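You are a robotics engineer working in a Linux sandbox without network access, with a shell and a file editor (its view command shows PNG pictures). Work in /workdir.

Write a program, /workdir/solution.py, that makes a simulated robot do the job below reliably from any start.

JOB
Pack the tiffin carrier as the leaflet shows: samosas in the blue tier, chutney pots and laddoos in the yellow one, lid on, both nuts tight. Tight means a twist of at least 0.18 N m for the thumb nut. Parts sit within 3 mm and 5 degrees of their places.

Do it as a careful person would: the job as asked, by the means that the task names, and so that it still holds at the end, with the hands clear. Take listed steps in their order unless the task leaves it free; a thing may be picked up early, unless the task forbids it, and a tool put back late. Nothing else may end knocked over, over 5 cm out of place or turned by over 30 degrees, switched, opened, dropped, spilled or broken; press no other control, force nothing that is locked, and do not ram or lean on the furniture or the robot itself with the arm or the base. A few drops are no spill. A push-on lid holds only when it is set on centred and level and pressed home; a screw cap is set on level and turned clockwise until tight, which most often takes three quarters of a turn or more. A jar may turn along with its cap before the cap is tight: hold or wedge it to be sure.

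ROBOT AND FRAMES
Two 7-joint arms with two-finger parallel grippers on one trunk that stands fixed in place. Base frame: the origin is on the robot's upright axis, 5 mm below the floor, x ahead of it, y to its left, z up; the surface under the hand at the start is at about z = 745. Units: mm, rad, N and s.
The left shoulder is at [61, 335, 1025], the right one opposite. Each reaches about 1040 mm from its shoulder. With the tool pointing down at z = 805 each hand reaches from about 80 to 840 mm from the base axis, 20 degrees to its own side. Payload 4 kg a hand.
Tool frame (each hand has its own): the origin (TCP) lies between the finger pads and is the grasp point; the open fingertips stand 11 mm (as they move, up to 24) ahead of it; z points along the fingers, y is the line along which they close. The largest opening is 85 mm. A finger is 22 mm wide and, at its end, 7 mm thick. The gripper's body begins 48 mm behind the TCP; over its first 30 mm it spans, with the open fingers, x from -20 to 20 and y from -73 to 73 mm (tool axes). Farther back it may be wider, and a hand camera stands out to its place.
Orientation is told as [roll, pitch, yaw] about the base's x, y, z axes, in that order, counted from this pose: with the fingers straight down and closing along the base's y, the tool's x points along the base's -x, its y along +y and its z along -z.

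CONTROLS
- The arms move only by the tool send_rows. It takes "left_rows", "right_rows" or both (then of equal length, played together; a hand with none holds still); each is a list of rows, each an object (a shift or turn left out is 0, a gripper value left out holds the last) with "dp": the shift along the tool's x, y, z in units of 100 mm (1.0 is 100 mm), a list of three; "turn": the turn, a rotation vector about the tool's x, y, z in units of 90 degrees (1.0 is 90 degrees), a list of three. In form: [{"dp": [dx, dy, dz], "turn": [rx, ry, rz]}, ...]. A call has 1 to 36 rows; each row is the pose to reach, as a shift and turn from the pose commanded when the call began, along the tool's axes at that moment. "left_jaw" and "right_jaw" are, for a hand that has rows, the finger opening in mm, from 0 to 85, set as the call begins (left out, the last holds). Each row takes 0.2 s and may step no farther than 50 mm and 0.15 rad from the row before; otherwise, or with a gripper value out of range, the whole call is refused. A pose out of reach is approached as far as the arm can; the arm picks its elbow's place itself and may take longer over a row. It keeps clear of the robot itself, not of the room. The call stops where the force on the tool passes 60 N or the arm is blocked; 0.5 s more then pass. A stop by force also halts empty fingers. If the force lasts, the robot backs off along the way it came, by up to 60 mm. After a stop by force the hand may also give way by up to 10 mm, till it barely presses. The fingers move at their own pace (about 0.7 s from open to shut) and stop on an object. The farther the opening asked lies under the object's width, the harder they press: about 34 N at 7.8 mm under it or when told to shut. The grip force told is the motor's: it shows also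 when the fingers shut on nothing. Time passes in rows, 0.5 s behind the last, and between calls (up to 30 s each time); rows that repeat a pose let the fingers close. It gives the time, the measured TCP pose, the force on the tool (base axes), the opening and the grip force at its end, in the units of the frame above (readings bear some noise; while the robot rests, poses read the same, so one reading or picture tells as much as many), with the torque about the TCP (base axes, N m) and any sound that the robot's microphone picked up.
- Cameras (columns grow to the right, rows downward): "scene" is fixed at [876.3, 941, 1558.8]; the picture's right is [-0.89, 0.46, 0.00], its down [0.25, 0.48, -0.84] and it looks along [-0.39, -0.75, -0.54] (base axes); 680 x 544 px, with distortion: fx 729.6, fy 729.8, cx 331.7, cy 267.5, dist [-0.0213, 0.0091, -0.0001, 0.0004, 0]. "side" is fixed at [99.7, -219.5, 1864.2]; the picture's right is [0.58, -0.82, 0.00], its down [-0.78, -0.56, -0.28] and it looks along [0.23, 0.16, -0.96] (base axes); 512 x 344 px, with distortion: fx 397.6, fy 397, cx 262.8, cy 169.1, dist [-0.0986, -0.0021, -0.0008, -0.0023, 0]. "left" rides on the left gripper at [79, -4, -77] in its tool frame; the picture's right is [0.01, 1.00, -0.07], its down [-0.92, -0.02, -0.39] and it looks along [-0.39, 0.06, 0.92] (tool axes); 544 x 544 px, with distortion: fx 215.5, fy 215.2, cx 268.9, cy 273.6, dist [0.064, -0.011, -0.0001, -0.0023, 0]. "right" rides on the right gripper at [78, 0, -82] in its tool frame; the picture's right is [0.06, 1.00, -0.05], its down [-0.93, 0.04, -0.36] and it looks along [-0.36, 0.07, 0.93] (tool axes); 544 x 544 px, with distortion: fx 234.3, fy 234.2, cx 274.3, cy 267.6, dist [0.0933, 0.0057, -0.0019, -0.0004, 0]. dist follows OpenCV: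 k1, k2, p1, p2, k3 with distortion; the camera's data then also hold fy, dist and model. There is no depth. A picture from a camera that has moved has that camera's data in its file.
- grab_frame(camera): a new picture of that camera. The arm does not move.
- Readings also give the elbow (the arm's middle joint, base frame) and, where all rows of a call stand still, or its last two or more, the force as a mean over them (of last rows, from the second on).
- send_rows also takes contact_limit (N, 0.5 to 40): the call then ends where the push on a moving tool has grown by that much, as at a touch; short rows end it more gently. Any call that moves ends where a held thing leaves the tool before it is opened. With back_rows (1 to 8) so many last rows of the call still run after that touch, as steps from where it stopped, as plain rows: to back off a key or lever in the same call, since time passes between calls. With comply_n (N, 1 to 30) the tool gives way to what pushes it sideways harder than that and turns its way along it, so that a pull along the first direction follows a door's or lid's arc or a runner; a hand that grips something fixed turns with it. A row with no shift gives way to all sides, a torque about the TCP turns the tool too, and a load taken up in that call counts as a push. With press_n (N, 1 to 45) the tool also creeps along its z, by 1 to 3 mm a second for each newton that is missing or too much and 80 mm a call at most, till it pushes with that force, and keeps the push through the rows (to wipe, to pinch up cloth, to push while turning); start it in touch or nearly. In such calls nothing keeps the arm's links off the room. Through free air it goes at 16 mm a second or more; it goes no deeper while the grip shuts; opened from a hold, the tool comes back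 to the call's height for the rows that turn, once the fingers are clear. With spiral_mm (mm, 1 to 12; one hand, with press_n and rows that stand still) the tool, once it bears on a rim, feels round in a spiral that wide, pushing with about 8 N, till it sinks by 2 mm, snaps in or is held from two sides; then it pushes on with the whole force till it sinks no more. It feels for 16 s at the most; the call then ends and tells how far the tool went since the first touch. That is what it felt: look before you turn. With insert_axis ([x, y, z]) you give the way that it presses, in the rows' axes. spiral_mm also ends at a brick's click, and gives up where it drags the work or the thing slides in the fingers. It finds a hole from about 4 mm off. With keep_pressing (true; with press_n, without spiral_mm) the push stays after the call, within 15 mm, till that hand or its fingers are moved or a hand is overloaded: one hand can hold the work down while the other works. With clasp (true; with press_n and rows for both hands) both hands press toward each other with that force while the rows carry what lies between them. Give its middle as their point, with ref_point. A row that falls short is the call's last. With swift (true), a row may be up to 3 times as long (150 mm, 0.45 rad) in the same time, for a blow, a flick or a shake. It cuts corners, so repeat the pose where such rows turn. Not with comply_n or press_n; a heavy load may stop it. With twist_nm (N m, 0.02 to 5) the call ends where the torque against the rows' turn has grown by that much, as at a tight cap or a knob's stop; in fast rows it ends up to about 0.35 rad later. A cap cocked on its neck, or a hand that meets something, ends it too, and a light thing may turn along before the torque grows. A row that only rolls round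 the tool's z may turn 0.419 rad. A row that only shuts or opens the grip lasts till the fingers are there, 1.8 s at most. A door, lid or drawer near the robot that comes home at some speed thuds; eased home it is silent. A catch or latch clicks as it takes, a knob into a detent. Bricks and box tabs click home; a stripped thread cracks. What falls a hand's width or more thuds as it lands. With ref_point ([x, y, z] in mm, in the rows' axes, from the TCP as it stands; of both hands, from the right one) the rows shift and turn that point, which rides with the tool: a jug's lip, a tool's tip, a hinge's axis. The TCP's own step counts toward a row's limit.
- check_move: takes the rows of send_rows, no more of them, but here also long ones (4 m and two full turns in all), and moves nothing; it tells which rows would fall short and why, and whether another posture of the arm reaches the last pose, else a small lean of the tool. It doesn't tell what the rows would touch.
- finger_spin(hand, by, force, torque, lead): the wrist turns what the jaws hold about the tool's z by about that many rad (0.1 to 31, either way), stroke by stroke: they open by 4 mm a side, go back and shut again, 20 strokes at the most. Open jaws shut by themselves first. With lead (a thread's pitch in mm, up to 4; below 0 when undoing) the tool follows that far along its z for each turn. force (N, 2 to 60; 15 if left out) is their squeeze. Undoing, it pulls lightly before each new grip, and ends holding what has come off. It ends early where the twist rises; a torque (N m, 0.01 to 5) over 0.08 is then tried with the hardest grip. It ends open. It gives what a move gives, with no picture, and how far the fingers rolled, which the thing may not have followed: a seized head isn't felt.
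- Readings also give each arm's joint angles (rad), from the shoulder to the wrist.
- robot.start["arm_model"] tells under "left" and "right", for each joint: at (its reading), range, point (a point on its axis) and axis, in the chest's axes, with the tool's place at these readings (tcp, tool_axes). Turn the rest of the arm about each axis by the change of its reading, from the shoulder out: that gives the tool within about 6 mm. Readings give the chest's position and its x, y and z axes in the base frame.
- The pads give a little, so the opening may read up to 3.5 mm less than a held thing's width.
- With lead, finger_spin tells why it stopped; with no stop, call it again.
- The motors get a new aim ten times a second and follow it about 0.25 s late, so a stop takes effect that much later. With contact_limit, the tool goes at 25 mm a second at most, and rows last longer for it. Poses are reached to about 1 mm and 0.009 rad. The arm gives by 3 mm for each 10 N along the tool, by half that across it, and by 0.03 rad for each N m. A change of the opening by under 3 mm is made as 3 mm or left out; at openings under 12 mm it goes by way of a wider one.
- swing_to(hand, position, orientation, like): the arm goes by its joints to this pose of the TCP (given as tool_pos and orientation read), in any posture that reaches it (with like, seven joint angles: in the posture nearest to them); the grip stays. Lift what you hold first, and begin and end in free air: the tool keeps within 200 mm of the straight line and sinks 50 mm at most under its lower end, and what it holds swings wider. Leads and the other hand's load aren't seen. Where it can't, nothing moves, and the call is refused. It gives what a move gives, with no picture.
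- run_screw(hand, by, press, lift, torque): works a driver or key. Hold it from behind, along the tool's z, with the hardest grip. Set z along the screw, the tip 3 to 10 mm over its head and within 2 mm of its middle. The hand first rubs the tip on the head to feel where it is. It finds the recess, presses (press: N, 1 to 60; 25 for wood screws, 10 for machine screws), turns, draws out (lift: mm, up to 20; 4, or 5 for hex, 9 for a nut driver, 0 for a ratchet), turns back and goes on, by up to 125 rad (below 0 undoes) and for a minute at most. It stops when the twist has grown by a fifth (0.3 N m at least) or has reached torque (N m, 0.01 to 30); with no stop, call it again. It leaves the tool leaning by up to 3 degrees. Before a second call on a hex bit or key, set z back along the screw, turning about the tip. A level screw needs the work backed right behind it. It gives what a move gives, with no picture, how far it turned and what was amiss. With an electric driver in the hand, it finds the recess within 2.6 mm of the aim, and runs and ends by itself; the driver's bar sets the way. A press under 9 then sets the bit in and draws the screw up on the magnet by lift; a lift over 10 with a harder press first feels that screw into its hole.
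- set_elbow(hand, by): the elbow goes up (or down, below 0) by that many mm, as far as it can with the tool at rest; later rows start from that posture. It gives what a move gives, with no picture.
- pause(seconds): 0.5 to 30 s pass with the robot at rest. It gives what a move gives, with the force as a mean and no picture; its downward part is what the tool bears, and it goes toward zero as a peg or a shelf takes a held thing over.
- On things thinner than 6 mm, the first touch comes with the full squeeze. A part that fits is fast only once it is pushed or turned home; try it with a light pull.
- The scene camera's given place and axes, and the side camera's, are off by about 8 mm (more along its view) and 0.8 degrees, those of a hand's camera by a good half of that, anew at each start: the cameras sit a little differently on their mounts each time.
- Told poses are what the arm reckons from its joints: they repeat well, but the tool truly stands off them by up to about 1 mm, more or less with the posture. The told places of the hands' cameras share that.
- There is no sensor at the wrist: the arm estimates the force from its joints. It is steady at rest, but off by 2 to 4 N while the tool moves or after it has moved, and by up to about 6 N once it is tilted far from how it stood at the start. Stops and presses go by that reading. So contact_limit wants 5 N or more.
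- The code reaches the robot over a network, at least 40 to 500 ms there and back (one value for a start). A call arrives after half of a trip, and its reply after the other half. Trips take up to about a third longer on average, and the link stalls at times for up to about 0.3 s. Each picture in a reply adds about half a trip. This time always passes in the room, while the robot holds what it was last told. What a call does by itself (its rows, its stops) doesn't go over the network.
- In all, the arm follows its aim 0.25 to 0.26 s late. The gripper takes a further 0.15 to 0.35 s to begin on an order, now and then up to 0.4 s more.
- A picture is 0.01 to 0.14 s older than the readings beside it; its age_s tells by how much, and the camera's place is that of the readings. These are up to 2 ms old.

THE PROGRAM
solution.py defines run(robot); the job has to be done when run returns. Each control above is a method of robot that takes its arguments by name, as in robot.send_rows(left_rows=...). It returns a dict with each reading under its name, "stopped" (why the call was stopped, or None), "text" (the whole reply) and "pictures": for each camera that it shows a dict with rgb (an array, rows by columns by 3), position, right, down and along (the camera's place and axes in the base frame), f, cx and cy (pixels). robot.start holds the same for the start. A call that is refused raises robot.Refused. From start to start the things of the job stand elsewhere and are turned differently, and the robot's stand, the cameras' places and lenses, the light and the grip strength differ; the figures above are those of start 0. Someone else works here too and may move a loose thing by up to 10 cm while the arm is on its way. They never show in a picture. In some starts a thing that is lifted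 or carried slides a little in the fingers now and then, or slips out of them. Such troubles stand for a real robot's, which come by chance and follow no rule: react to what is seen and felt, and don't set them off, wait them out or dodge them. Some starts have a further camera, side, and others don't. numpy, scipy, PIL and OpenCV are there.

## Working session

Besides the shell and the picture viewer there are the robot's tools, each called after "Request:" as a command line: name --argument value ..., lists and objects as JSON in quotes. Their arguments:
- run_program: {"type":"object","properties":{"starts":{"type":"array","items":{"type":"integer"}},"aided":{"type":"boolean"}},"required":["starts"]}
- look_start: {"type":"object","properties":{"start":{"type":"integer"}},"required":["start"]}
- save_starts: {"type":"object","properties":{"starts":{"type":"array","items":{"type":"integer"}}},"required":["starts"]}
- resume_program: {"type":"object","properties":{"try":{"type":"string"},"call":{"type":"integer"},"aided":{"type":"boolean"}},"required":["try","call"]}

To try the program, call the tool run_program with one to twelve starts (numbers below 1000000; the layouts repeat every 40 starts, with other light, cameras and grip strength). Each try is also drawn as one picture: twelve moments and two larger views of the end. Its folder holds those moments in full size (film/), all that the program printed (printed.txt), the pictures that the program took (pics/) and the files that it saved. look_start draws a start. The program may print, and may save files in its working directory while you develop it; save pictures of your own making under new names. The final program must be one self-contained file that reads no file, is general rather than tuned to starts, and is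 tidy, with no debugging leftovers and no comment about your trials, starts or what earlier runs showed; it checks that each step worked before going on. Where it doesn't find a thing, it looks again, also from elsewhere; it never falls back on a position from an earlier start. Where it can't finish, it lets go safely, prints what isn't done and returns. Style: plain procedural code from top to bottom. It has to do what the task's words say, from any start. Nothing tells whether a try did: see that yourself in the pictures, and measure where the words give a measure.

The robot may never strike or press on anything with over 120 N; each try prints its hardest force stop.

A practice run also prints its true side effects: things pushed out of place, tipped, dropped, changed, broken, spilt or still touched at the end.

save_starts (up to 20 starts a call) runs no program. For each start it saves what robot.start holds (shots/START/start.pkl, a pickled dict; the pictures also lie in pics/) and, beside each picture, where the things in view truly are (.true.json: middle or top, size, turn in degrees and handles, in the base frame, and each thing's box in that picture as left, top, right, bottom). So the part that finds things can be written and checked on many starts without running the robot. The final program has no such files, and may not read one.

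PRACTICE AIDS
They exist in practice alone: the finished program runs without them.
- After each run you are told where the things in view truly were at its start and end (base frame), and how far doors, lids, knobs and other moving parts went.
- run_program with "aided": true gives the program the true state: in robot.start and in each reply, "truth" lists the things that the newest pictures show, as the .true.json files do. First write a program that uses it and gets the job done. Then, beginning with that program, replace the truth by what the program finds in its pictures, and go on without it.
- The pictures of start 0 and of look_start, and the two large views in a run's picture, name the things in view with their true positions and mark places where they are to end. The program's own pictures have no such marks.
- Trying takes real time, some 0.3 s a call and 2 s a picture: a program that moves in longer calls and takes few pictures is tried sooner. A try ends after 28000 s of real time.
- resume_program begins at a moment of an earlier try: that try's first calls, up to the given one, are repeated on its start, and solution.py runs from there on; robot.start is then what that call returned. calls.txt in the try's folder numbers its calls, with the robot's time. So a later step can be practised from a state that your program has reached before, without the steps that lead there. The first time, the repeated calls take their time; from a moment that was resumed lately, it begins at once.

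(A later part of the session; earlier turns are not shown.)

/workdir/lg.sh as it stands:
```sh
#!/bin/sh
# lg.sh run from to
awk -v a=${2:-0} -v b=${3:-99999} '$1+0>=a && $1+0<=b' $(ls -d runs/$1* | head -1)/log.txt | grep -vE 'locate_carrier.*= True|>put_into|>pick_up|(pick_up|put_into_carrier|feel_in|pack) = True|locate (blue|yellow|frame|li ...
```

```bash
cd /workdir && sed -n 60,220p src/f_job.py; cat src/g_nuts.py src/h_run.py
```

```text
    return measured(hand) if holds(hand, grip) else None


def pick_up(thing, way):
    """Looks at a thing once more and takes it. Tells whether it is in the hand."""
    hand, grip = way.hand, way.grip
    local_p, local_R = (grip.p - middle(thing)) @ thing.R, thing.R.T @ grip.R
    sides = sorted((-0.42, 0.42), key=lambda s: abs(apart(view_place(thing.p, grip.R, 0.05, s), SHOULDER[hand]) - 450))
    slopes = [(0.1, 0.6 * s) for s in sides] if thing.kind in LARGE else [(0.05, sides[0])]
    pics = pictures_of(hand, middle(thing), slopes, grip.R)
    above = grip.p - grip.R[:, 2] * (75 if thing.kind == "frame" else 55)
    if not travel(hand, above, grip.R, grip.take):
        return False
    pics.append(picture(hand))
    if not locate(thing, pics) or agreement(thing, pics[-1:], 2) < 0.4:
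        if not locate(thing, pics[-1:]) and not locate(thing, look_round(hand, thing.p)):
            forget(thing)
        return False
    check_neighbours(thing, pics)
    thing.packed = in_place(thing)
    p, R = middle(thing) + thing.R @ local_p, thing.R @ local_R
    moved = norm(p - grip.p) > 6 or norm(rotation_vector(R @ grip.R.T)) > 0.09
    if thing.packed or moved or clearance(p, R, grip.width, grip.take, obstacles(thing, p)) < -1:
        return False
    move(hand, p - 32 * R[:, 2], R)
    if move(hand, p, step=3.5, contact_limit=6):
        blocked = norm(measured(hand)[0] - p) > 4
        move_by(hand, -R[:, 2] * (40 if blocked else 1.5))
        if blocked:
            return False
    closed = close_on(hand, grip)
    if closed is not None:
        offset = (p - closed[0]) @ closed[1] * [0 if grip.name == "cross" else 1, 0, 1]
        state.held, state.in_hand = thing, ((thing.p - p) @ R + offset, R.T @ thing.R)
        if tilt(thing) < 0.05 and lowest(thing) < state.board + 3:
            state.vacated = [make_place(make_thing("board", thing.p, thing.R), (0, 0, 0), yaw=0.0)] * (thing.kind in LARGE)
        levelling = -lean_of(thing.R[:, 2]) * (thing.kind in LARGE and tilt(thing) < 0.2)
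        move(hand, state.aim[hand][0] + 30 * UP, rotation(levelling) @ state.aim[hand][1], step=8)
        return still_held(hand, grip)
    set_jaw(hand, grip.take)
    move_by(hand, -R[:, 2] * 40)
    return False


def look_round(hand, p):
    """Wide pictures of the surroundings of a place."""
    pics = []
    for amount in (1.5, 3.0, 4.5):
        outward = (p - SHOULDER[hand]) * [1, 1, 0]
        q = SHOULDER[hand] + outward * np.clip(norm(outward), 260, 620) / norm(outward)
        q[2] = cruise_height() + 50
        if travel(hand, q, wound(hand, q, amount)):
            pics.append(picture(hand))
    return pics


def still_held(hand, grip):
    """Whether the thing is still in the hand. If it has slipped out, looks for it below.

    Food may not stand out from what lies behind it, so it gets a second look with the wrist turned.
    """
    thing = state.held
    p, R = follow_hand(hand)
    if holds(hand, grip):
        return True
    above = np.r_[p[:2], max(p[2], cruise_height())]
    if grip.name in DELICATE:
        travel(hand, above, spin(1.4 * SIDE[hand] * np.sign(2.9 - winding(hand, p, R))) @ R)
        if holds(hand, grip):
            travel(hand, p, R)
            return True
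    state.held = None
    move(hand, above, jaw=grip.take)
    find_fallen(hand, thing)
    return False


def find_fallen(hand, thing):
    """Looks round the place where a thing was lost, on the board and on the carrier; forgets it if it isn't there."""
    state.fallen.add(thing.kind)
    pics = look_round(hand, thing.p)
    for height in (0, 25, 50, 75, 95):
        thing.p[2] = state.board + height
        if locate(thing, pics):
            thing.packed = in_place(thing)
            return
    forget(thing)
    detect_leaning(thing.kind, pics)


def fit_in_hand(hand, pics):
    """Measures how the held thing sits in the fingers; the last picture is from the present pose."""
    thing = state.held
    p, R = follow_hand(hand)
    views = [SimpleNamespace(**{**vars(pics[-1]), "image": pic.image}) for pic in pics]
    steady, slid = (make_thing(thing.kind, thing.p, thing.R) for _ in range(2))
    fit([steady], views, (2.5, 1.5, 1, 1), shift=(1, 1, 0.1), tipping=0.02 if thing.kind in LARGE else 1e-4, turning=0.02)
    fit([slid], views, (10, 7, 4, 2.5, 1.5, 1), shift=(5, 5, 1), tipping=1e-4 if thing.kind == "laddoo" else 0.03, turning=0.1)
    steady.score, slid.score = (agreement(t, views, 0.8) for t in (steady, slid))
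    best = slid if slid.score > max(steady.score + 0.15, 0.55) else steady
    thing.p, thing.R, thing.score = best.p, best.R, best.score
    state.in_hand = (thing.p - p) @ R, R.T @ thing.R
    return best is steady


def follow_hand(hand):
    """Updates the held thing's pose from the tool's, which it gives."""
    p, R = measured(hand)
    state.held.p, state.held.R = p + R @ state.in_hand[0], R @ state.in_hand[1]
    return p, R


def tool_at_place(way):
    """The tool's pose that has the held thing in its place."""
    offset, axes = state.in_hand
    place, R = way.place, way.R
    lean = lean_of(R @ axes[:, 2])
    if norm(lean) < 0.4:
        R = rotation(-lean) @ R
    if place.yaw is not None:
        R = spin(wrap(bearing(place.anchor.R[:, 0]) + place.yaw - bearing(R @ axes[:, 0]), SHAPES[state.held.kind].period)) @ R
    placed = make_thing(state.held.kind, at(place.anchor, place.local), R @ axes)
    return placed.p - R @ offset + (placed.p[2] - lowest(placed)) * UP, R


def let_go(hand, grip):
    p, R = follow_hand(hand)
    state.held = None
    set_jaw(hand, grip.release)
    move_by(hand, -R[:, 2] * 24, step=8)


def set_down(way):
    """Sets the held thing on the board. Tells whether it was held until then."""
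    hand, thing = way.hand, state.held
    p, R = tool_at_place(way)
    if not travel(hand, p + 45 * UP, R) and holds(hand, way.grip):
        travel(hand, p + 45 * UP, R)
    if not still_held(hand, way.grip):
        return False
    fit_in_hand(hand, [picture(hand)])
    p, R = tool_at_place(way)
    if not move(hand, p + 4 * UP, R, step=5, contact_limit=7):
        move(hand, p, step=1, contact_limit=5)
    let_go(hand, way.grip)
    if not locate(thing, pictures_of(hand, middle(thing), TWO_VIEWS, tool_axes(yaw_and_lean(R)[0]))):
        find_fallen(hand, thing)
    return True


def height_above(hand, p):
    return measured(hand)[0][2] - p[2]


def feel_in(way, p, R, entry):
    """Lowers a part over the rods, trying round about where it comes to rest on their tips.

    entry is how far above its place it would come to rest then. Tells whether it went in.
    """
    hand = way.hand
    lever = ROD_SPAN if state.held.kind in LARGE else 0.0


# ---------------------------------------------------------------- tightening the nuts

THREAD_PITCH = 1.0
LONG_STROKE, SHORT_STROKE = 2.1, 0.4
SEATING_TWIST = 0.27
TIGHTENING_TWISTS = (0.3,) * 10 + (0.26,) * 6
NUT_OPENING = 37


def nut_gap(nut):
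    return nut.p[2] - middle(the("lid"))[2]


def make_turner(hand, nut):
    """Where a hand stands to turn a nut, and the range in which its camera stays clear of the other hand.

    yaw is the tool's at the start of a stroke, and angle tells how far it has turned clockwise from there.
    """
    p = np.r_[nut.p[:2], middle(the("lid"))[2] + 5 + fingertip(GRIP["nut"][0])] - state.correction[hand][2]
    facing_lid = bearing(the("lid").p - nut.p)
    excess = max(0, winding(hand, p, tool_axes(facing_lid), near=5) - 5.65)
    yaw = facing_lid - excess if hand == "left" else facing_lid + LONG_STROKE
    return SimpleNamespace(hand=hand, p=p, yaw=yaw, stroke=LONG_STROKE - excess, angle=0.0)


def turner_pose(turner, angle):
    return turner.p - THREAD_PITCH * angle / (2 * np.pi) * UP, tool_axes(turner.yaw - angle)


def reach_for_nut(turner):
    """Lowers the open fingers round a nut while the other hand stays where it is. Tells whether they got there."""
    hand = turner.hand
    turner.angle = turner.stroke / 2
    p, R = turner_pose(turner, turner.angle)
    state.resting.discard(hand)
    if not cross(hand, p + 40 * UP, R, NUT_OPENING + 3):
        return False
    settle(hand, p + 24 * UP, R)
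    turner.p = turner.p + (state.aim[hand][0] - p) * [1, 1, 0]
    return not move_by(hand, -24 * UP, step=3, contact_limit=6)


def roll(turners, angles, step, jaw, **options):
    """Sets the jaws, then turns these hands together to these angles. Gives the reason if they were stopped."""
    count = 1 + int(max(abs(angle - t.angle) for t, angle in zip(turners, angles)) / step)
    paths = {t.hand: [state.aim[t.hand]] * 2 + [turner_pose(t, a) for a in np.linspace(t.angle, angle, count + 1)]
             for t, angle in zip(turners, angles)}
    stopped = play(paths, jaw, **options)
    for t in turners:
        t.angle = wrap(t.yaw - yaw_and_lean(state.aim[t.hand][1])[0])
    return stopped


def has_nut(turner):
    return holds(turner.hand, SimpleNamespace(name="nut", width=GRIP["nut"][0] * state.scale))


def run_down(turners):
    """Turns these hands' nuts in step until one bears on the lid. Tells whether one does."""
    stroke = min(t.stroke for t in turners)
    for _ in range(int(10 * 2 * np.pi / stroke)):
        roll(turners, [0.0] * len(turners), 0.38, NUT_OPENING)
        stopped = roll(turners, [stroke] * len(turners), 0.22, 0, twist_nm=SEATING_TWIST)
        if stopped or not all(map(has_nut, turners)):
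            return all(map(has_nut, turners))
    return False


def withstanding(turners, hands, twist):
    """Those of these hands whose nuts, gripped afresh, stop a stroke with this twist.

    The stroke is short, since slipping fingers would wander off the nut in a long one, and all jaws close along the
    lid's rim, so that the carrier can't swing out of them.
    """
    starts = [0.0 if t.hand == "left" else t.stroke - SHORT_STROKE for t in turners]
    roll(turners, starts, 0.38, NUT_OPENING)
    roll(turners, starts, 0.38, 0)
    return {t.hand for t in turners if t.hand in hands and all(map(has_nut, turners))
            and "torque" in (roll([t], [t.angle + SHORT_STROKE], 0.04, 0, twist_nm=twist) or "")}


def pull_tight(turners):
    """Runs the nuts down till each withstands three twists in a row, as one may be noise. Tells whether both did."""
    loose = set(HANDS)
    for twist in TIGHTENING_TWISTS:
        if not run_down([t for t in turners if t.hand in loose]):
            return False
        firm = loose
        for _ in range(3):
            firm = firm and withstanding(turners, firm, twist)
        loose = loose - firm
        if not loose or not all(map(has_nut, turners)):
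            break
    return not loose


def look_at_nuts(nuts):
    """Finds the carrier and notes which nuts are on their rods. Tells whether both are."""
    lid = the("lid")
    views = [tool_axes(bearing(lid.R[:, 0]) + side * np.pi / 2) for side in (-1, 1)]
    for hand in sorted(HANDS, key=lambda h: h in state.resting):
        pics = look_at_carrier(hand, min(views, key=lambda R: abs(winding(hand, lid.p, R) - 3.5)))
        for nut in nuts:
            nut.packed = locate(nut, pics) and in_place(nut)
        if all(nut.packed for nut in nuts):
            return True
    return False


def tighten_nuts():
    """Tightens both nuts at once, a hand on each, since one alone would lever the tiers up. Tells whether they are tight."""
    nuts = sorted((t for t in state.things if t.kind == "nut"), key=lambda t: -t.p[1])
    tight = False
    for attempt in range(5):
        if not look_at_nuts(nuts):
            return False
        tight = tight and max(map(nut_gap, nuts)) < 3
        if tight or attempt == 4:
            break
        turners = [make_turner(hand, nut) for hand, nut in zip(HANDS, nuts)]
        tight = all(map(reach_for_nut, sorted(turners, key=lambda t: t.hand in state.resting))) and pull_tight(turners)
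        for hand in HANDS:
            if hand not in state.resting:
                set_jaw(hand, NUT_OPENING + 3)
                move_by(hand, 30 * UP, step=8)
    return tight


# ---------------------------------------------------------------- the job

def do_job():
    """Takes the leaflet's steps in their order, going back to one that has come undone."""
    first_look()
    if not set_up_frame():
        return
    for _ in range(24):
        if not open_steps():
            state.tight = tighten_nuts()
        if not open_steps() or not pack(open_steps()[0]):
            return


def clear_hands():
    """Lowers what a hand may still hold until it rests, lets go and takes the hands away."""
    for hand in HANDS:
        state.aim[hand] = measured(hand)
        if hand not in state.resting:
            if state.held is not None:
                follow_hand(hand)
                move_by(hand, (state.board - 8 - lowest(state.held)) * UP, step=3, contact_limit=5)
                state.held = None
            set_jaw(hand, opening(hand) + 10)
            move_by(hand, -30 * state.aim[hand][1][:, 2], step=8)
    for hand in HANDS:
        park(hand)


def run(robot):
    state.__dict__.clear()
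    state.__dict__.update(robot=robot, reading=robot.start, resting=set(), white={}, scale=1.02, board=750.0,
                          correction={hand: np.zeros((4, 3)) for hand in HANDS}, things=[], doubted=[], stack=[], vacated=[], fallen=set(),
                          held=None, setbacks=0, carrier_lost=False, tight=False, random=np.random.default_rng(0))
    state.aim = {hand: measured(hand) for hand in HANDS}
    for task in (do_job, clear_hands):
        try:
            task()
        except (robot.Refused, ValueError, LookupError, StopIteration, cv2.error) as error:
            print("The work was broken off:", repr(error))
    to_do = [LEAFLET[kind] for kind in open_steps()] + ["both nuts tight"] * (not state.tight)
    print("Not done: " + "; ".join(to_do) if to_do else "The tiffin carrier is packed and both nuts are tight.")
```

```bash
cd /workdir && cat src/z_debug.py x/res.py x/nutdrop.py; cat fl.sh; ls runs | tail -20; ls runs/045_start8 | head -40
```

```text
import pickle, time, traceback
_LOG=[]; _PICS=[]; _T={'truth':[]}; _N={}
np.set_printoptions(precision=1,suppress=True,linewidth=200)
_NAMES={'tiffin frame':'frame','blue tier':'blue','yellow tier':'yellow','samosa':'samosa','chutney pot':'pot','laddoo':'laddoo','tiffin lid':'lid','thumb nut':'nut'}
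def _log(*a): _LOG.append('%d %.0f p%d %s'%(_N.get('calls',0),state.reading['clock'],len(_PICS),'  '*_N.get('depth',0))+' '.join(str(x) for x in a))
def _err(t):
    H={'frame':105.6,'lid':39}.get(t.kind,SHAPES[t.kind].height); best=None
    for q in _T['truth']:
        if _NAMES.get(q['name'])!=t.kind: continue
        cc=np.array(q['centre'],float); y=np.radians(q['yaw']); c=at(t,[0,0,H/2])
        if t.kind=='samosa': y+=np.pi/2; cc-=5.65*state.scale*heading(y)
        per=SHAPES[t.kind].period
        e=np.r_[c-cc,np.degrees(wrap(bearing(t.R[:,0])-y,per)) if per else 0,q['tilt']]
        if best is None or norm(e[:3])<norm(best[:3]): best=e
    return '' if best is None else ' E%s'%best
def _d(t):
    if isinstance(t,SimpleNamespace):
        if hasattr(t,'kind'): return '%s%s y%.1f t%.1f s%.2f%s'%(t.kind,t.p,np.degrees(bearing(t.R[:,0])),np.degrees(tilt(t)),t.score,'P' if t.packed else '')+_err(t)
        if hasattr(t,'grip'): return 'way(%s c%.0f %s lean%.2f to %s%s)'%(t.hand,t.cost,t.grip.name,norm(lean_of(-t.grip.R[:,2])),t.place.anchor.kind,at(t.place.anchor,t.place.local))
        return ''
    if isinstance(t,(list,tuple)): return '[%d]'%len(t)
    if isinstance(t,np.ndarray): return str(t) if t.shape==(3,) else ''
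    return str(t)[:70]
def _wrap(name,enter=False,extra=None):
    if name not in globals(): return
    f=globals()[name]
    def g(*a,**k):
        if enter: _log('>'+name,*map(_d,a))
        if name in ('pack','tighten_nuts'):
            pickle.dump({k:v for k,v in vars(state).items() if k!='robot'},open('state_%d.pkl'%_N.get('calls',0),'wb'))
        _N['depth']=_N.get('depth',0)+1
        try: r=f(*a,**k)
        finally: _N['depth']-=1
        key=name+('' if r is None or (len(r) if isinstance(r,list) else r) else '!'); _N[key]=_N.get(key,0)+1
        _log(name,*([] if enter else map(_d,a)),'=',_d(r),extra(*a,**k) if extra else ''); return r
    globals()[name]=g
_wrap('nudge',True,lambda t,w:' '.join(_T.pop('sq',[])))
for _n in ('pack','push','pick_up','set_down','put_into_carrier','feel_in','search','tighten','tighten_nuts'): _wrap(_n,True)
for _n in ('locate','plan','plan_push','plan_nudge','inspect_part','forget','unwind','look_round','find_lie','find_pot_lid'): _wrap(_n)
_wrap('detect_leaning',extra=lambda k,p:_d(state.things[-1]))
_wrap('locate_carrier',extra=lambda p:_d(state.stack[0]))
_wrap('inspect',extra=lambda h,R=None:' '.join('%s%s'%(min(((t.p-at(q.anchor,q.local))@spin(bearing(q.anchor.R@q.local)) for q in places_for(t.kind)),key=norm),'P' if t.packed else '-') for t in state.things if t.kind in CONTENTS[state.stack[-1].kind] and apart(t.p,the('frame').p)<100)+_rel())
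_wrap('fit_in_hand',extra=lambda h,p:'%s in%s'%(_d(state.held),state.in_hand[0]))
_ms=mean_squeeze
def mean_squeeze(h,n):
    f=_ms(h,n); _T.setdefault('sq',[]).append(('L%.2f' if n>4 else '%.1f')%f); return f
_wrap('lift_gently',extra=lambda h,w:'D%.2f %s'%(w-_T['jaw'],' '.join(_T.pop('sq',[]))))
_wrap('settle',extra=lambda h,p,R,l=0:'e%s %s'%(measured(h)[0]-p,rotation_vector(measured(h)[1]@R.T)*1e3))
_wrap('first_look',extra=lambda:'scale %.3f board %.1f\n'%(state.scale,state.board)+'\n'.join(map(_d,state.things)))
def _tr(*a):
    tr=_T['truth']; f=[q for q in tr if 'frame' in q['name']]
    if not f: return ''
    f=f[0]; Rf=spin(np.radians(f['yaw']))
    return 'TRUE %s y%s nuts%s %s'%(f['centre'][:2],f['yaw'],[(q['centre'][2],(q['yaw']-f['yaw'])%360) for q in sorted(tr,key=lambda q:-q['centre'][1]) if 'nut' in q['name'] and 'thumb' in q['name']],[q['foot_top_z'] for q in tr if q['name'] in ('yellow tier','tiffin lid')])
def _probe(ts,an,step,jaw,**k):
    o=' '.join('%s a%.2f T%.2f F%.0f w%.0f'%(t.hand[0],t.angle,state.reading[t.hand+'_torque'][2],norm(state.reading[t.hand+'_wrist_force']),opening(t.hand)) for t in ts)
    return o+' '+str(k.get('twist_nm',''))
_wrap('roll',extra=_probe); _wrap('reach_for_nut'); _wrap('run_down'); _wrap('pull_tight')
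_wrap('look_at_nuts',extra=lambda n:'gaps%s '%(np.array([nut_gap(t) for t in n]))+_tr())
_let_go=let_go
def let_go(hand,grip):
    t=state.held; p,R=measured(hand); _T['rel']=(t,p+R@state.in_hand[0],R*[1,-np.sign(state.in_hand[0][1]),1]); _let_go(hand,grip)
def _rel():
    if 'rel' not in _T: return ''
    if _T['rel'][0].kind=='frame': return ''
    t,p,R=_T.pop('rel'); g=min((at(q.anchor,q.local) for q in places_for(t.kind)),key=lambda g:norm(g-p))
    return ' REL aim%s fall%s'%((p-g)@R,(t.p-p)@R)
_cross=cross
def cross(hand,p,R,jaw=None):
    global _goal
    _goal=(p,R); return _cross(hand,p,R,jaw)
_arrived=arrived
def arrived(hand,p,R):
    r=_arrived(hand,p,R)
    if not r: _log('SHORT',hand,p,measured(hand)[0],rotation_vector(measured(hand)[1]@R.T)*1e3,state.reading[hand+'_joint angles'],reachable(hand,p,R),'%.2f'%winding(hand,p,R))
    return r
class _Robot:
    def __init__(s,r): s.r=r; s.start=r.start; s.Refused=r.Refused
    def __getattr__(s,n):
        def f(**k):
            if _N.get('calls',0)>_T.get('limit',2200) or state.__dict__.get('reading',s.start)['clock']-s.start['clock']>_T.get('tlimit',4200): raise RuntimeError('LIMIT')
            r=getattr(s.r,n)(**k); _N['calls']=_N.get('calls',0)+1
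            if n=='grab_frame':
                h=k['camera']; _T['truth']=r.get('truth',[]); c={a:b for a,b in r['pictures'][h].items() if a!='rgb'}
                c.update(tool=measured(h),jaw=opening(h),hand=h,truth=_T['truth'],call=_N['calls'],things=pickle.dumps((state.things,state.held,state.stack))); _PICS.append(c)
            elif n!='check_move':
                h=k.get('hand') or ('left' if 'left_rows' in k else 'right'); o={a:(round(b,1) if isinstance(b,float) and b>1 else b) for a,b in k.items() if not a.endswith('rows')}
                _T['jaw']=k.get(h+'_jaw',_T.get('jaw')); tail=r['text'].split(']]')[-1].strip()
                if tail or r['stopped'] or (o and (len(k.get(h+'_rows',[]))<=4 or list(o)!=[h+'_jaw'])):
                    _log('.',h[0],o,r[h+'_tool_pos'],'F',r[h+'_wrist_force'],'T',r[h+'_torque'][2],'j%.2f'%r[h+'_joint angles'][6] if n=='finger_spin' else '','w',r[h+'_grip_width'],r[h+'_finger_force'],(tail or r['stopped'] or '')[:150].replace('\n',' '))
            return r
        return f
_do_job=do_job
def do_job():
    try: _do_job()
    except Exception: _LOG.append(traceback.format_exc()); print(traceback.format_exc()[-500:]); raise
_run=run
def run(robot):
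    t0=time.process_time()
    try: _run(_Robot(robot))
    except Exception: _LOG.append(traceback.format_exc()); print(traceback.format_exc()[-500:])
    open('log.txt','w').write('\n'.join(_LOG)+'\n')
    pickle.dump((_PICS,{k:v for k,v in vars(state).items() if k!='robot'}),open('dbg.pkl','wb'))
    print('cpu %.0f'%(time.process_time()-t0),{k:v for k,v in _N.items() if '!' in k or k in('settle','search','unwind','set_down','look_round')})

def resume(robot,f):
    import pickle
    s=pickle.load(open('/workdir/runs/'+f,'rb')); s=s[1] if isinstance(s,tuple) else s
    state.__dict__.update(s); state.robot=robot; state.reading=robot.start
    state.aim = {hand: measured(hand) for hand in HANDS}


def do_job():
    state.setbacks=0; _T['tlimit']=1500
    first_look(); the('frame').packed=True; state.stack=[the('frame')]
    rng=np.random.default_rng(int(state.board*1000)%1000)
    fixed=max((t for t in state.things if t.kind=='nut'),key=lambda t:apart(t.p,np.array([450,-100,0])))
    def nut():
        if missing('nut'): search('nut')
        return next(t for t in state.things if t.kind=='nut' and apart(t.p,fixed.p)>10)
    for r in range(7):
        for k in range(3):
            t=nut(); way=plan(t,free_spots(t))
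            if way and pick_up(t,way): break
        hand=way.hand; p,R=tool_at_place(way); p[2]=cruise_height()-rng.uniform(0,60)
        travel(hand,p,R); _log('DROP')
        move(hand,p,R@rotation([0,-rng.uniform(0.2,0.6),0])); set_jaw(hand,38); move(hand,p,R); set_jaw(hand,21)
        still_held(hand,way.grip); out=[]
        for k in range(7):
            t=nut(); out.append('%.0f/%s/%.2f'%(np.degrees(tilt(t)),_err(t).split()[-1].strip('.]') or _err(t).split()[-2],t.score))
            if tilt(t)<0.08: break
            state.setbacks=0 if shift_aside(t,free_spots(t)) else state.setbacks+1
        print(' '.join(out))
def clear_hands(): pass
def open_steps(): return []
#!/bin/sh
./lg.sh $1 $2 $3 400 | sed -e "s/{'\(left\|right\)_jaw': \([0-9.]*\)} \[[^]]*\] F \[[^]]*\] T [-0-9.]*/jaw \2/; s/^\([0-9]*\) [0-9]* /\1 /; s/{'contact_limit': \([0-9]*\)}/lim\1/; s/; the commanded.*//" | cut -c1-${4:-150}
043_start17
043_start2
043_start3
043_start41
043_start42
044_start44
044_start45
044_start47
044_start48
044_start49
044_start51
044_start54
044_start55
044_start56
044_start58
044_start81
044_start90
045_start0
045_start15
045_start8
calls.txt
dbg.pkl
film
film.png
log.txt
pics
printed.txt
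solution.py
```

```bash
cd /workdir && cat src/b_shapes.py; ./fl.sh 045_start8 105 160 170 | head -70
```

```text
# ---------------------------------------------------------------- the parts' shapes

BOARD_THICKNESS = 8.0
ROD_SPAN, ROD_TOP = 86.0, 105.6
TIER_RADIUS, TIER_INSIDE, TIER_HEIGHT, TIER_FLOOR, DIVIDER_TOP = 75.4, 71.6, 39.8, 4.1, 16.6
QUARTER_RADIUS = {"samosa": 42.2, "pot": 43.35, "laddoo": 43.0}
SEAT = {"frame": 0.0, "blue": 7.2, "yellow": 47.0, "lid": 86.7, "nut": 92.4}
EAR_UNDERSIDE = {"blue": 28.2, "yellow": 28.2, "lid": 0.0}
COUNT = {"blue": 1, "yellow": 1, "lid": 1, "frame": 1, "pot": 2, "samosa": 4, "laddoo": 2, "nut": 2}
TIERS = ("blue", "yellow")
SOFT = ("samosa", "laddoo")
DELICATE = SOFT + ("pot",)
SMALL = ("samosa", "pot", "laddoo", "nut")
LARGE = ("blue", "yellow", "lid", "frame")
CONTENTS = {"frame": (), "blue": ("samosa",), "yellow": ("pot", "laddoo"), "lid": ("nut",)}

WARM = np.array([0.7, 0.3, -1.0], np.float32)
GREEN = np.array([-1.6, 2.0, -0.4], np.float32)
BLUE = np.array([-1.0, 0.0, 1.0], np.float32)
BRASS = np.array([0.7, 0.3, -0.75], np.float32)
DARK = np.full(3, -0.6, np.float32)


def lathe(profile, x=0.0, y=0.0, sides=36):
    a = np.arange(sides) * 2 * np.pi / sides
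    return np.vstack([np.c_[x + r * np.cos(a), y + r * np.sin(a), np.full(sides, z)] for r, z in profile])


def box(x, y, z):
    return np.array([[a, b, c] for a in x for b in y for c in z], float)


def tier_shape(colour, rings):
    parts = [(lathe([(TIER_RADIUS, 1), (TIER_RADIUS, TIER_HEIGHT)], sides=90), colour),
             (box((-70, 70), (-1.8, 1.8), (TIER_FLOOR, DIVIDER_TOP)), -colour),
             (box((-1.8, 1.8), (-70, 70), (TIER_FLOOR, DIVIDER_TOP)), -colour)]
    surface = [lathe([(TIER_RADIUS, TIER_HEIGHT), (TIER_INSIDE, TIER_HEIGHT)], sides=72),
               np.linspace([-70, 0, DIVIDER_TOP], [70, 0, DIVIDER_TOP], 36),
               np.linspace([0, -70, DIVIDER_TOP], [0, 70, DIVIDER_TOP], 36)]
    for side in (-1, 1):
        ear = lathe([(11.3, 37.8)], side * ROD_SPAN)
        parts += [(ear, None), (lathe([(3.5, 37.8)], side * ROD_SPAN), None)]
        surface.append(ear[::3])
        if rings:
            parts.append((lathe([(23.8, TIER_FLOOR), (23.8, 13)], side * 30.65, side * 30.65), -colour))
    return SimpleNamespace(parts=parts, surface=np.vstack(surface), radius=TIER_RADIUS, height=TIER_HEIGHT,
                           waist=25.0, period=np.pi)


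def frame_shape():
    parts = [(lathe([(75.5, SEAT["blue"])], sides=90), None)]
    surface = [parts[0][0]]
    for side in (-1, 1):
        x = side * ROD_SPAN
        parts += [(box((side * 75, side * 96), (-9.6, 9.6), (SEAT["blue"],)), None),
                  (lathe([(2.7, SEAT["blue"]), (2.7, ROD_TOP)], x, sides=18), None)]
        surface += [parts[-2][0], lathe([(2.9, z) for z in (30, 55, 80, ROD_TOP)], x, sides=6)]
    return SimpleNamespace(parts=parts, surface=np.vstack(surface), radius=75.5, height=SEAT["blue"],
                           waist=SEAT["blue"], period=np.pi)


def lid_shape():
    handle = lathe([(6.35, -22.65), (6.35, 22.65)], sides=18)[:, [0, 2, 1]] + 32.3 * UP
    parts = [(lathe([(75.2, 5.65)], sides=90), None), (handle, DARK)]
    surface = [parts[0][0], box((-5, 5), np.linspace(-34, 34, 9), (38,))]
    for side in (-1, 1):
        ear = lathe([(11.3, 5.65)], side * ROD_SPAN)
        parts += [(ear, None), (lathe([(3.5, 5.65)], side * ROD_SPAN), None)]
        surface.append(ear[::3])
    return SimpleNamespace(parts=parts, surface=np.vstack(surface), radius=75.2, height=5.65, waist=5.65,
                           period=np.pi)


def samosa_shape():
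    layers = [np.vstack([lathe([(r, z)], *core * heading(a)[:2], sides=18) for a in np.radians([0, 120, 240])])
              for core, r, z in ((17.5, 1.7, 0), (22.5, 5.1, 8.7), (22.5, 5.1, 12.0), (17.5, 1.7, 20.7))]
    corners = np.linspace(layers[2][::3], layers[3][::3], 5).reshape(-1, 3)
    surface = np.vstack([corners, lathe([(16.5, 12), (10, 20.7)], sides=6)])
    return SimpleNamespace(parts=[(np.vstack(layers), WARM)], surface=surface, radius=20.0, height=20.7,
                           waist=10.4, period=2 * np.pi / 3)


def round_shape(profile, colour, waist):
    return SimpleNamespace(parts=[(lathe(profile), colour)], surface=lathe(profile, sides=14),
                           radius=max(profile)[0], height=profile[-1][1], waist=waist, period=0.0)


def nut_shape():
    """A knurled head on a collar. Its sides are dark, so only what faces up counts unless it lies on its rim."""
    shape = round_shape([(6.7, 0), (12.8, 4.4), (12.8, 14)], BRASS, 9.2)
    shape.parts = [(lathe([(12.8, 14)]), BRASS), (lathe([(2.9, 14)]), DARK)]
    shape.parts_upside_down = [(lathe([(12.8, 4.4)]), BRASS), (lathe([(2.9, 0)]), DARK)]
    shape.parts_on_rim = [(lathe([(12.8, 4.4), (12.8, 14)]), BRASS), (lathe([(6.7, 0), (6.7, 4.4)]), None)]
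    return shape


# parts: convex pieces whose outlines show in pictures, each with the colour that marks its inside;
# surface: points that the gripper has to keep clear of; period: the turn after which it looks alike.
SHAPES = {
    "blue": tier_shape(BLUE, rings=False),
    "yellow": tier_shape(WARM, rings=True),
    "frame": frame_shape(),
    "lid": lid_shape(),
    "samosa": samosa_shape(),
    "pot": round_shape([(18.4, 0), (19.4, 2), (20.7, 26), (20.7, 30.2), (19.6, 31.4)], GREEN, 18.0),
    "laddoo": round_shape([(9.7, 0), (15.1, 5.2), (17.6, 13.6), (15.4, 23.2), (8.5, 29.7), (2, 30.9)], WARM, 14.5),
    "nut": nut_shape(),
}


def make_thing(kind, p, R):
    return SimpleNamespace(kind=kind, p=np.array(p, float), R=np.array(R, float), score=0.0, packed=False, tries=0)


def at(thing, local):
    """Points of a thing's nominal shape in the base frame."""
    return thing.p + state.scale * np.asarray(local, float) @ thing.R.T


def middle(thing):
    return at(thing, SHAPES[thing.kind].waist * UP)


def turned(thing, vector):
    """A copy of a thing, turned about its middle."""
    copy = make_thing(thing.kind, thing.p, rotation(vector) @ thing.R)
    copy.p += middle(thing) - middle(copy)
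    return copy


def lowest(thing):
    shape = SHAPES[thing.kind]
    return min(thing.p[2], at(thing, np.vstack([shape.parts[0][0], shape.surface]))[:, 2].min())


def tilt(thing):
    return norm(lean_of(thing.R[:, 2]))


def parts_of(thing):
    """The pieces whose outlines show, as the thing lies."""
    shape = SHAPES[thing.kind]
    if thing.kind != "nut" or tilt(thing) < 0.7:
        return shape.parts
    return shape.parts_on_rim if tilt(thing) < 2.5 else shape.parts_upside_down


def apart(p, q):
    """The distance as seen from above."""
    return norm((p - q)[..., :2])


def the(kind):
    return next(t for t in state.things if t.kind == kind)


def fingertip(opening):
    """How far the fingertips stand ahead of the TCP."""
    return np.interp(opening, [12, 26, 36, 45, 55, 70, 85], [24, 23.6, 22.8, 21.7, 19.8, 15.9, 10.7])
107 p35 DROP
109 p35 . r jaw 38.0 w 38.3 0.1 heard: thud
112 p35 . r jaw 37.3 w 37.6 0.0 
118 p38 look_round right [342.2 22. 870.4] = [3] 
118 p38 locate nut[313.1 -3.4 752.9] y156.3 t96.5 s0.67 E[1.3 0.7 1.1 0. 90. ] [3] = True 
118 p38 plan nut[313.1 -3.4 752.9] y156.3 t96.5 s0.67 E[1.3 0.7 1.1 0. 90. ] [8] = way(right c137 nut lean0.90 to board[326. 30. 738.9]) 
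119 p38 SHORT right [46.1 210.5 904.6] [52.7 205.6 905.9] [4.5 19.5 -6.3] [1.658, 1.119, -0.777, 1.08, 1.223, 1.946, -2.548] True 5.29
121 p38 . r {'hand': 'right', 'position': [370.0, -350.0, 1060.0], 'orientation': [0, 0, -1.0], 'like': [0, 0.2, 0, 1.8, 0, 1.15, 2.141592653589793]} [370.2, -350.1, 1059
121 p38 unwind right = None 
122 p38 SHORT right [243.8 7.9 802.4] [256.5 -28.9 919.4] [-0.7 92.3 232.9] [-0.597, -1.161, -1.403, 2.302, -0.941, 0.628, -0.288] True 5.02
124 p38 . r {'hand': 'right', 'position': [370.0, -350.0, 1060.0], 'orientation': [0, 0, -1.0], 'like': [0, 0.2, 0, 1.8, 0, 1.15, 2.141592653589793]} [370.7, -350.1, 1059
124 p38 unwind right = None 
124 p38 pick_up = False 
124 p38 plan nut[313.1 -3.4 752.9] y156.3 t96.5 s0.67 E[1.3 0.7 1.1 0. 90. ] [8] = way(left c141 nut lean0.75 to board[414. 86. 738.9]) 
126 p38 SHORT left [55.8 -108.7 904.6] [97.3 -20.6 934.1] [58.9 131.8 -458.9] [-0.161, -0.796, -1.452, 2.274, -0.682, 0.583, -0.311] True 5.03
128 p38 . l {'hand': 'left', 'position': [370.0, 350.0, 1060.0], 'orientation': [0, 0, 1.0], 'like': [0, 0.2, 0, 1.8, 0, 1.15, 2.141592653589793]} [370.0, 349.8, 1060.2] 
128 p38 unwind left = None 
130 p39 locate nut[311.5 -4.6 755.3] y165.8 t90.0 s0.56 E[-0.2 -0.2 4.3 0. 90. ] [1] = True 
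130 p39 pick_up = False 
130 p39 plan nut[311.5 -4.6 755.3] y165.8 t90.0 s0.56 E[-0.2 -0.2 4.3 0. 90. ] [8] = way(left c122 nut lean0.60 to board[358. 70. 738.9]) 
135 p41 locate nut[312.5 -4.8 751.8] y75.2 t90.0 s0.63 E[0.9 -0. 0.8 0. 90. ] [2] = True 
135 p41 pick_up = False 
135 p41 plan nut[312.5 -4.8 751.8] y75.2 t90.0 s0.63 E[0.9 -0. 0.8 0. 90. ] [8] = way(right c158 nut lean0.90 to board[358. 70. 738.9]) 
137 p41 SHORT right [67.3 233.9 904.6] [134.5 42.4 955.9] [-58.7 299.9 913. ] [-0.374, -1.049, -1.178, 2.232, -1.084, 0.939, 0.271] True 5.32
139 p41 . r {'hand': 'right', 'position': [370.0, -350.0, 1060.0], 'orientation': [0, 0, -1.0], 'like': [0, 0.2, 0, 1.8, 0, 1.15, 2.141592653589793]} [370.6, -350.8, 1059
139 p41 unwind right = None 
140 p41 SHORT right [244.7 13.1 802.1] [251.2 -8.2 915.1] [16.3 55. 150.5] [-1.199, -0.518, -2.7, 2.143, 0.908, 0.84, -2.389] True 5.09
142 p41 . r {'hand': 'right', 'position': [370.0, -350.0, 1060.0], 'orientation': [0, 0, -1.0], 'like': [0, 0.2, 0, 1.8, 0, 1.15, 2.141592653589793]} [370.5, -349.8, 1059
142 p41 unwind right = None 
142 p41 pick_up = False 
142 p41 plan nut[312.5 -4.8 751.8] y75.2 t90.0 s0.63 E[0.9 -0. 0.8 0. 90. ] [8] = way(right c163 nut lean0.60 to board[366. 30. 738.9]) 
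146 p43 locate nut[312.1 -3.2 751.9] y84.1 t90.0 s0.61 E[0.3 0.5 0.9 0. 90. ] [2] = True 
146 p43 pick_up = False 
146 p43 plan nut[312.1 -3.2 751.9] y84.1 t90.0 s0.61 E[0.3 0.5 0.9 0. 90. ] [8] = way(left c201 nut lean0.90 to board[326. 30. 738.9]) 
148 p43 SHORT left [-1.5 -139.8 904.6] [63.5 -17.3 943.6] [91.1 210.7 -608.1] [-0.97, -0.183, -3.004, 2.323, 1.031, 0.75, -2.147] True 5.21
150 p43 . l {'hand': 'left', 'position': [370.0, 350.0, 1060.0], 'orientation': [0, 0, 1.0], 'like': [0, 0.2, 0, 1.8, 0, 1.15, 2.141592653589793]} [370.1, 350.4, 1060.2] 
150 p43 unwind left = None 
151 p43 SHORT left [242.3 4. 802.2] [287.5 126.5 959.9] [146.7 288.9 -717.2] [-0.951, -0.56, -0.887, 2.531, -1.187, 0.958, 1.621] True 4.80
153 p43 . l {'hand': 'left', 'position': [370.0, 350.0, 1060.0], 'orientation': [0, 0, 1.0], 'like': [0, 0.2, 0, 1.8, 0, 1.15, 2.141592653589793]} [370.1, 350.1, 1060.4] 
153 p43 unwind left = None 
153 p43 pick_up = False 
153 p43 plan nut[312.1 -3.2 751.9] y84.1 t90.0 s0.61 E[0.3 0.5 0.9 0. 90. ] [8] = way(left c174 nut lean0.90 to board[326. 30. 738.9]) 
154 p43 SHORT left [-1.5 -139.8 904.6] [87.8 -19. 941.7] [76.6 204.3 -495.3] [-0.248, -1.36, -1.021, 2.278, -1.117, 1.147, 0.122] True 5.21
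156 p43 . l {'hand': 'left', 'position': [370.0, 350.0, 1060.0], 'orientation': [0, 0, 1.0], 'like': [0, 0.2, 0, 1.8, 0, 1.15, 2.141592653589793]} [370.1, 349.9, 1060.3] 
156 p43 unwind left = None 
157 p43 SHORT left [242.3 4. 802.2] [287.5 128.3 959.8] [155.5 292.5 -722.7] [-0.419, -0.309, -0.721, 2.531, -1.035, 0.545, 1.339] True 4.80
159 p43 . l {'hand': 'left', 'position': [370.0, 350.0, 1060.0], 'orientation': [0, 0, 1.0], 'like': [0, 0.2, 0, 1.8, 0, 1.15, 2.141592653589793]} [369.9, 350.5, 1060.5] 
159 p43 unwind left = None 
159 p43 pick_up = False 
159 p43 plan nut[312.1 -3.2 751.9] y84.1 t90.0 s0.61 E[0.3 0.5 0.9 0. 90. ] [8] = way(left c148 nut lean0.75 to board[326. 30. 738.9]) 
160 p43 SHORT left [61.5 -123.4 904.6] [131.7 -17.1 937.8] [59. 162.1 -452.1] [-0.34, -1.051, -1.213, 2.265, -1.014, 0.909, 0.115] True 5.06
```

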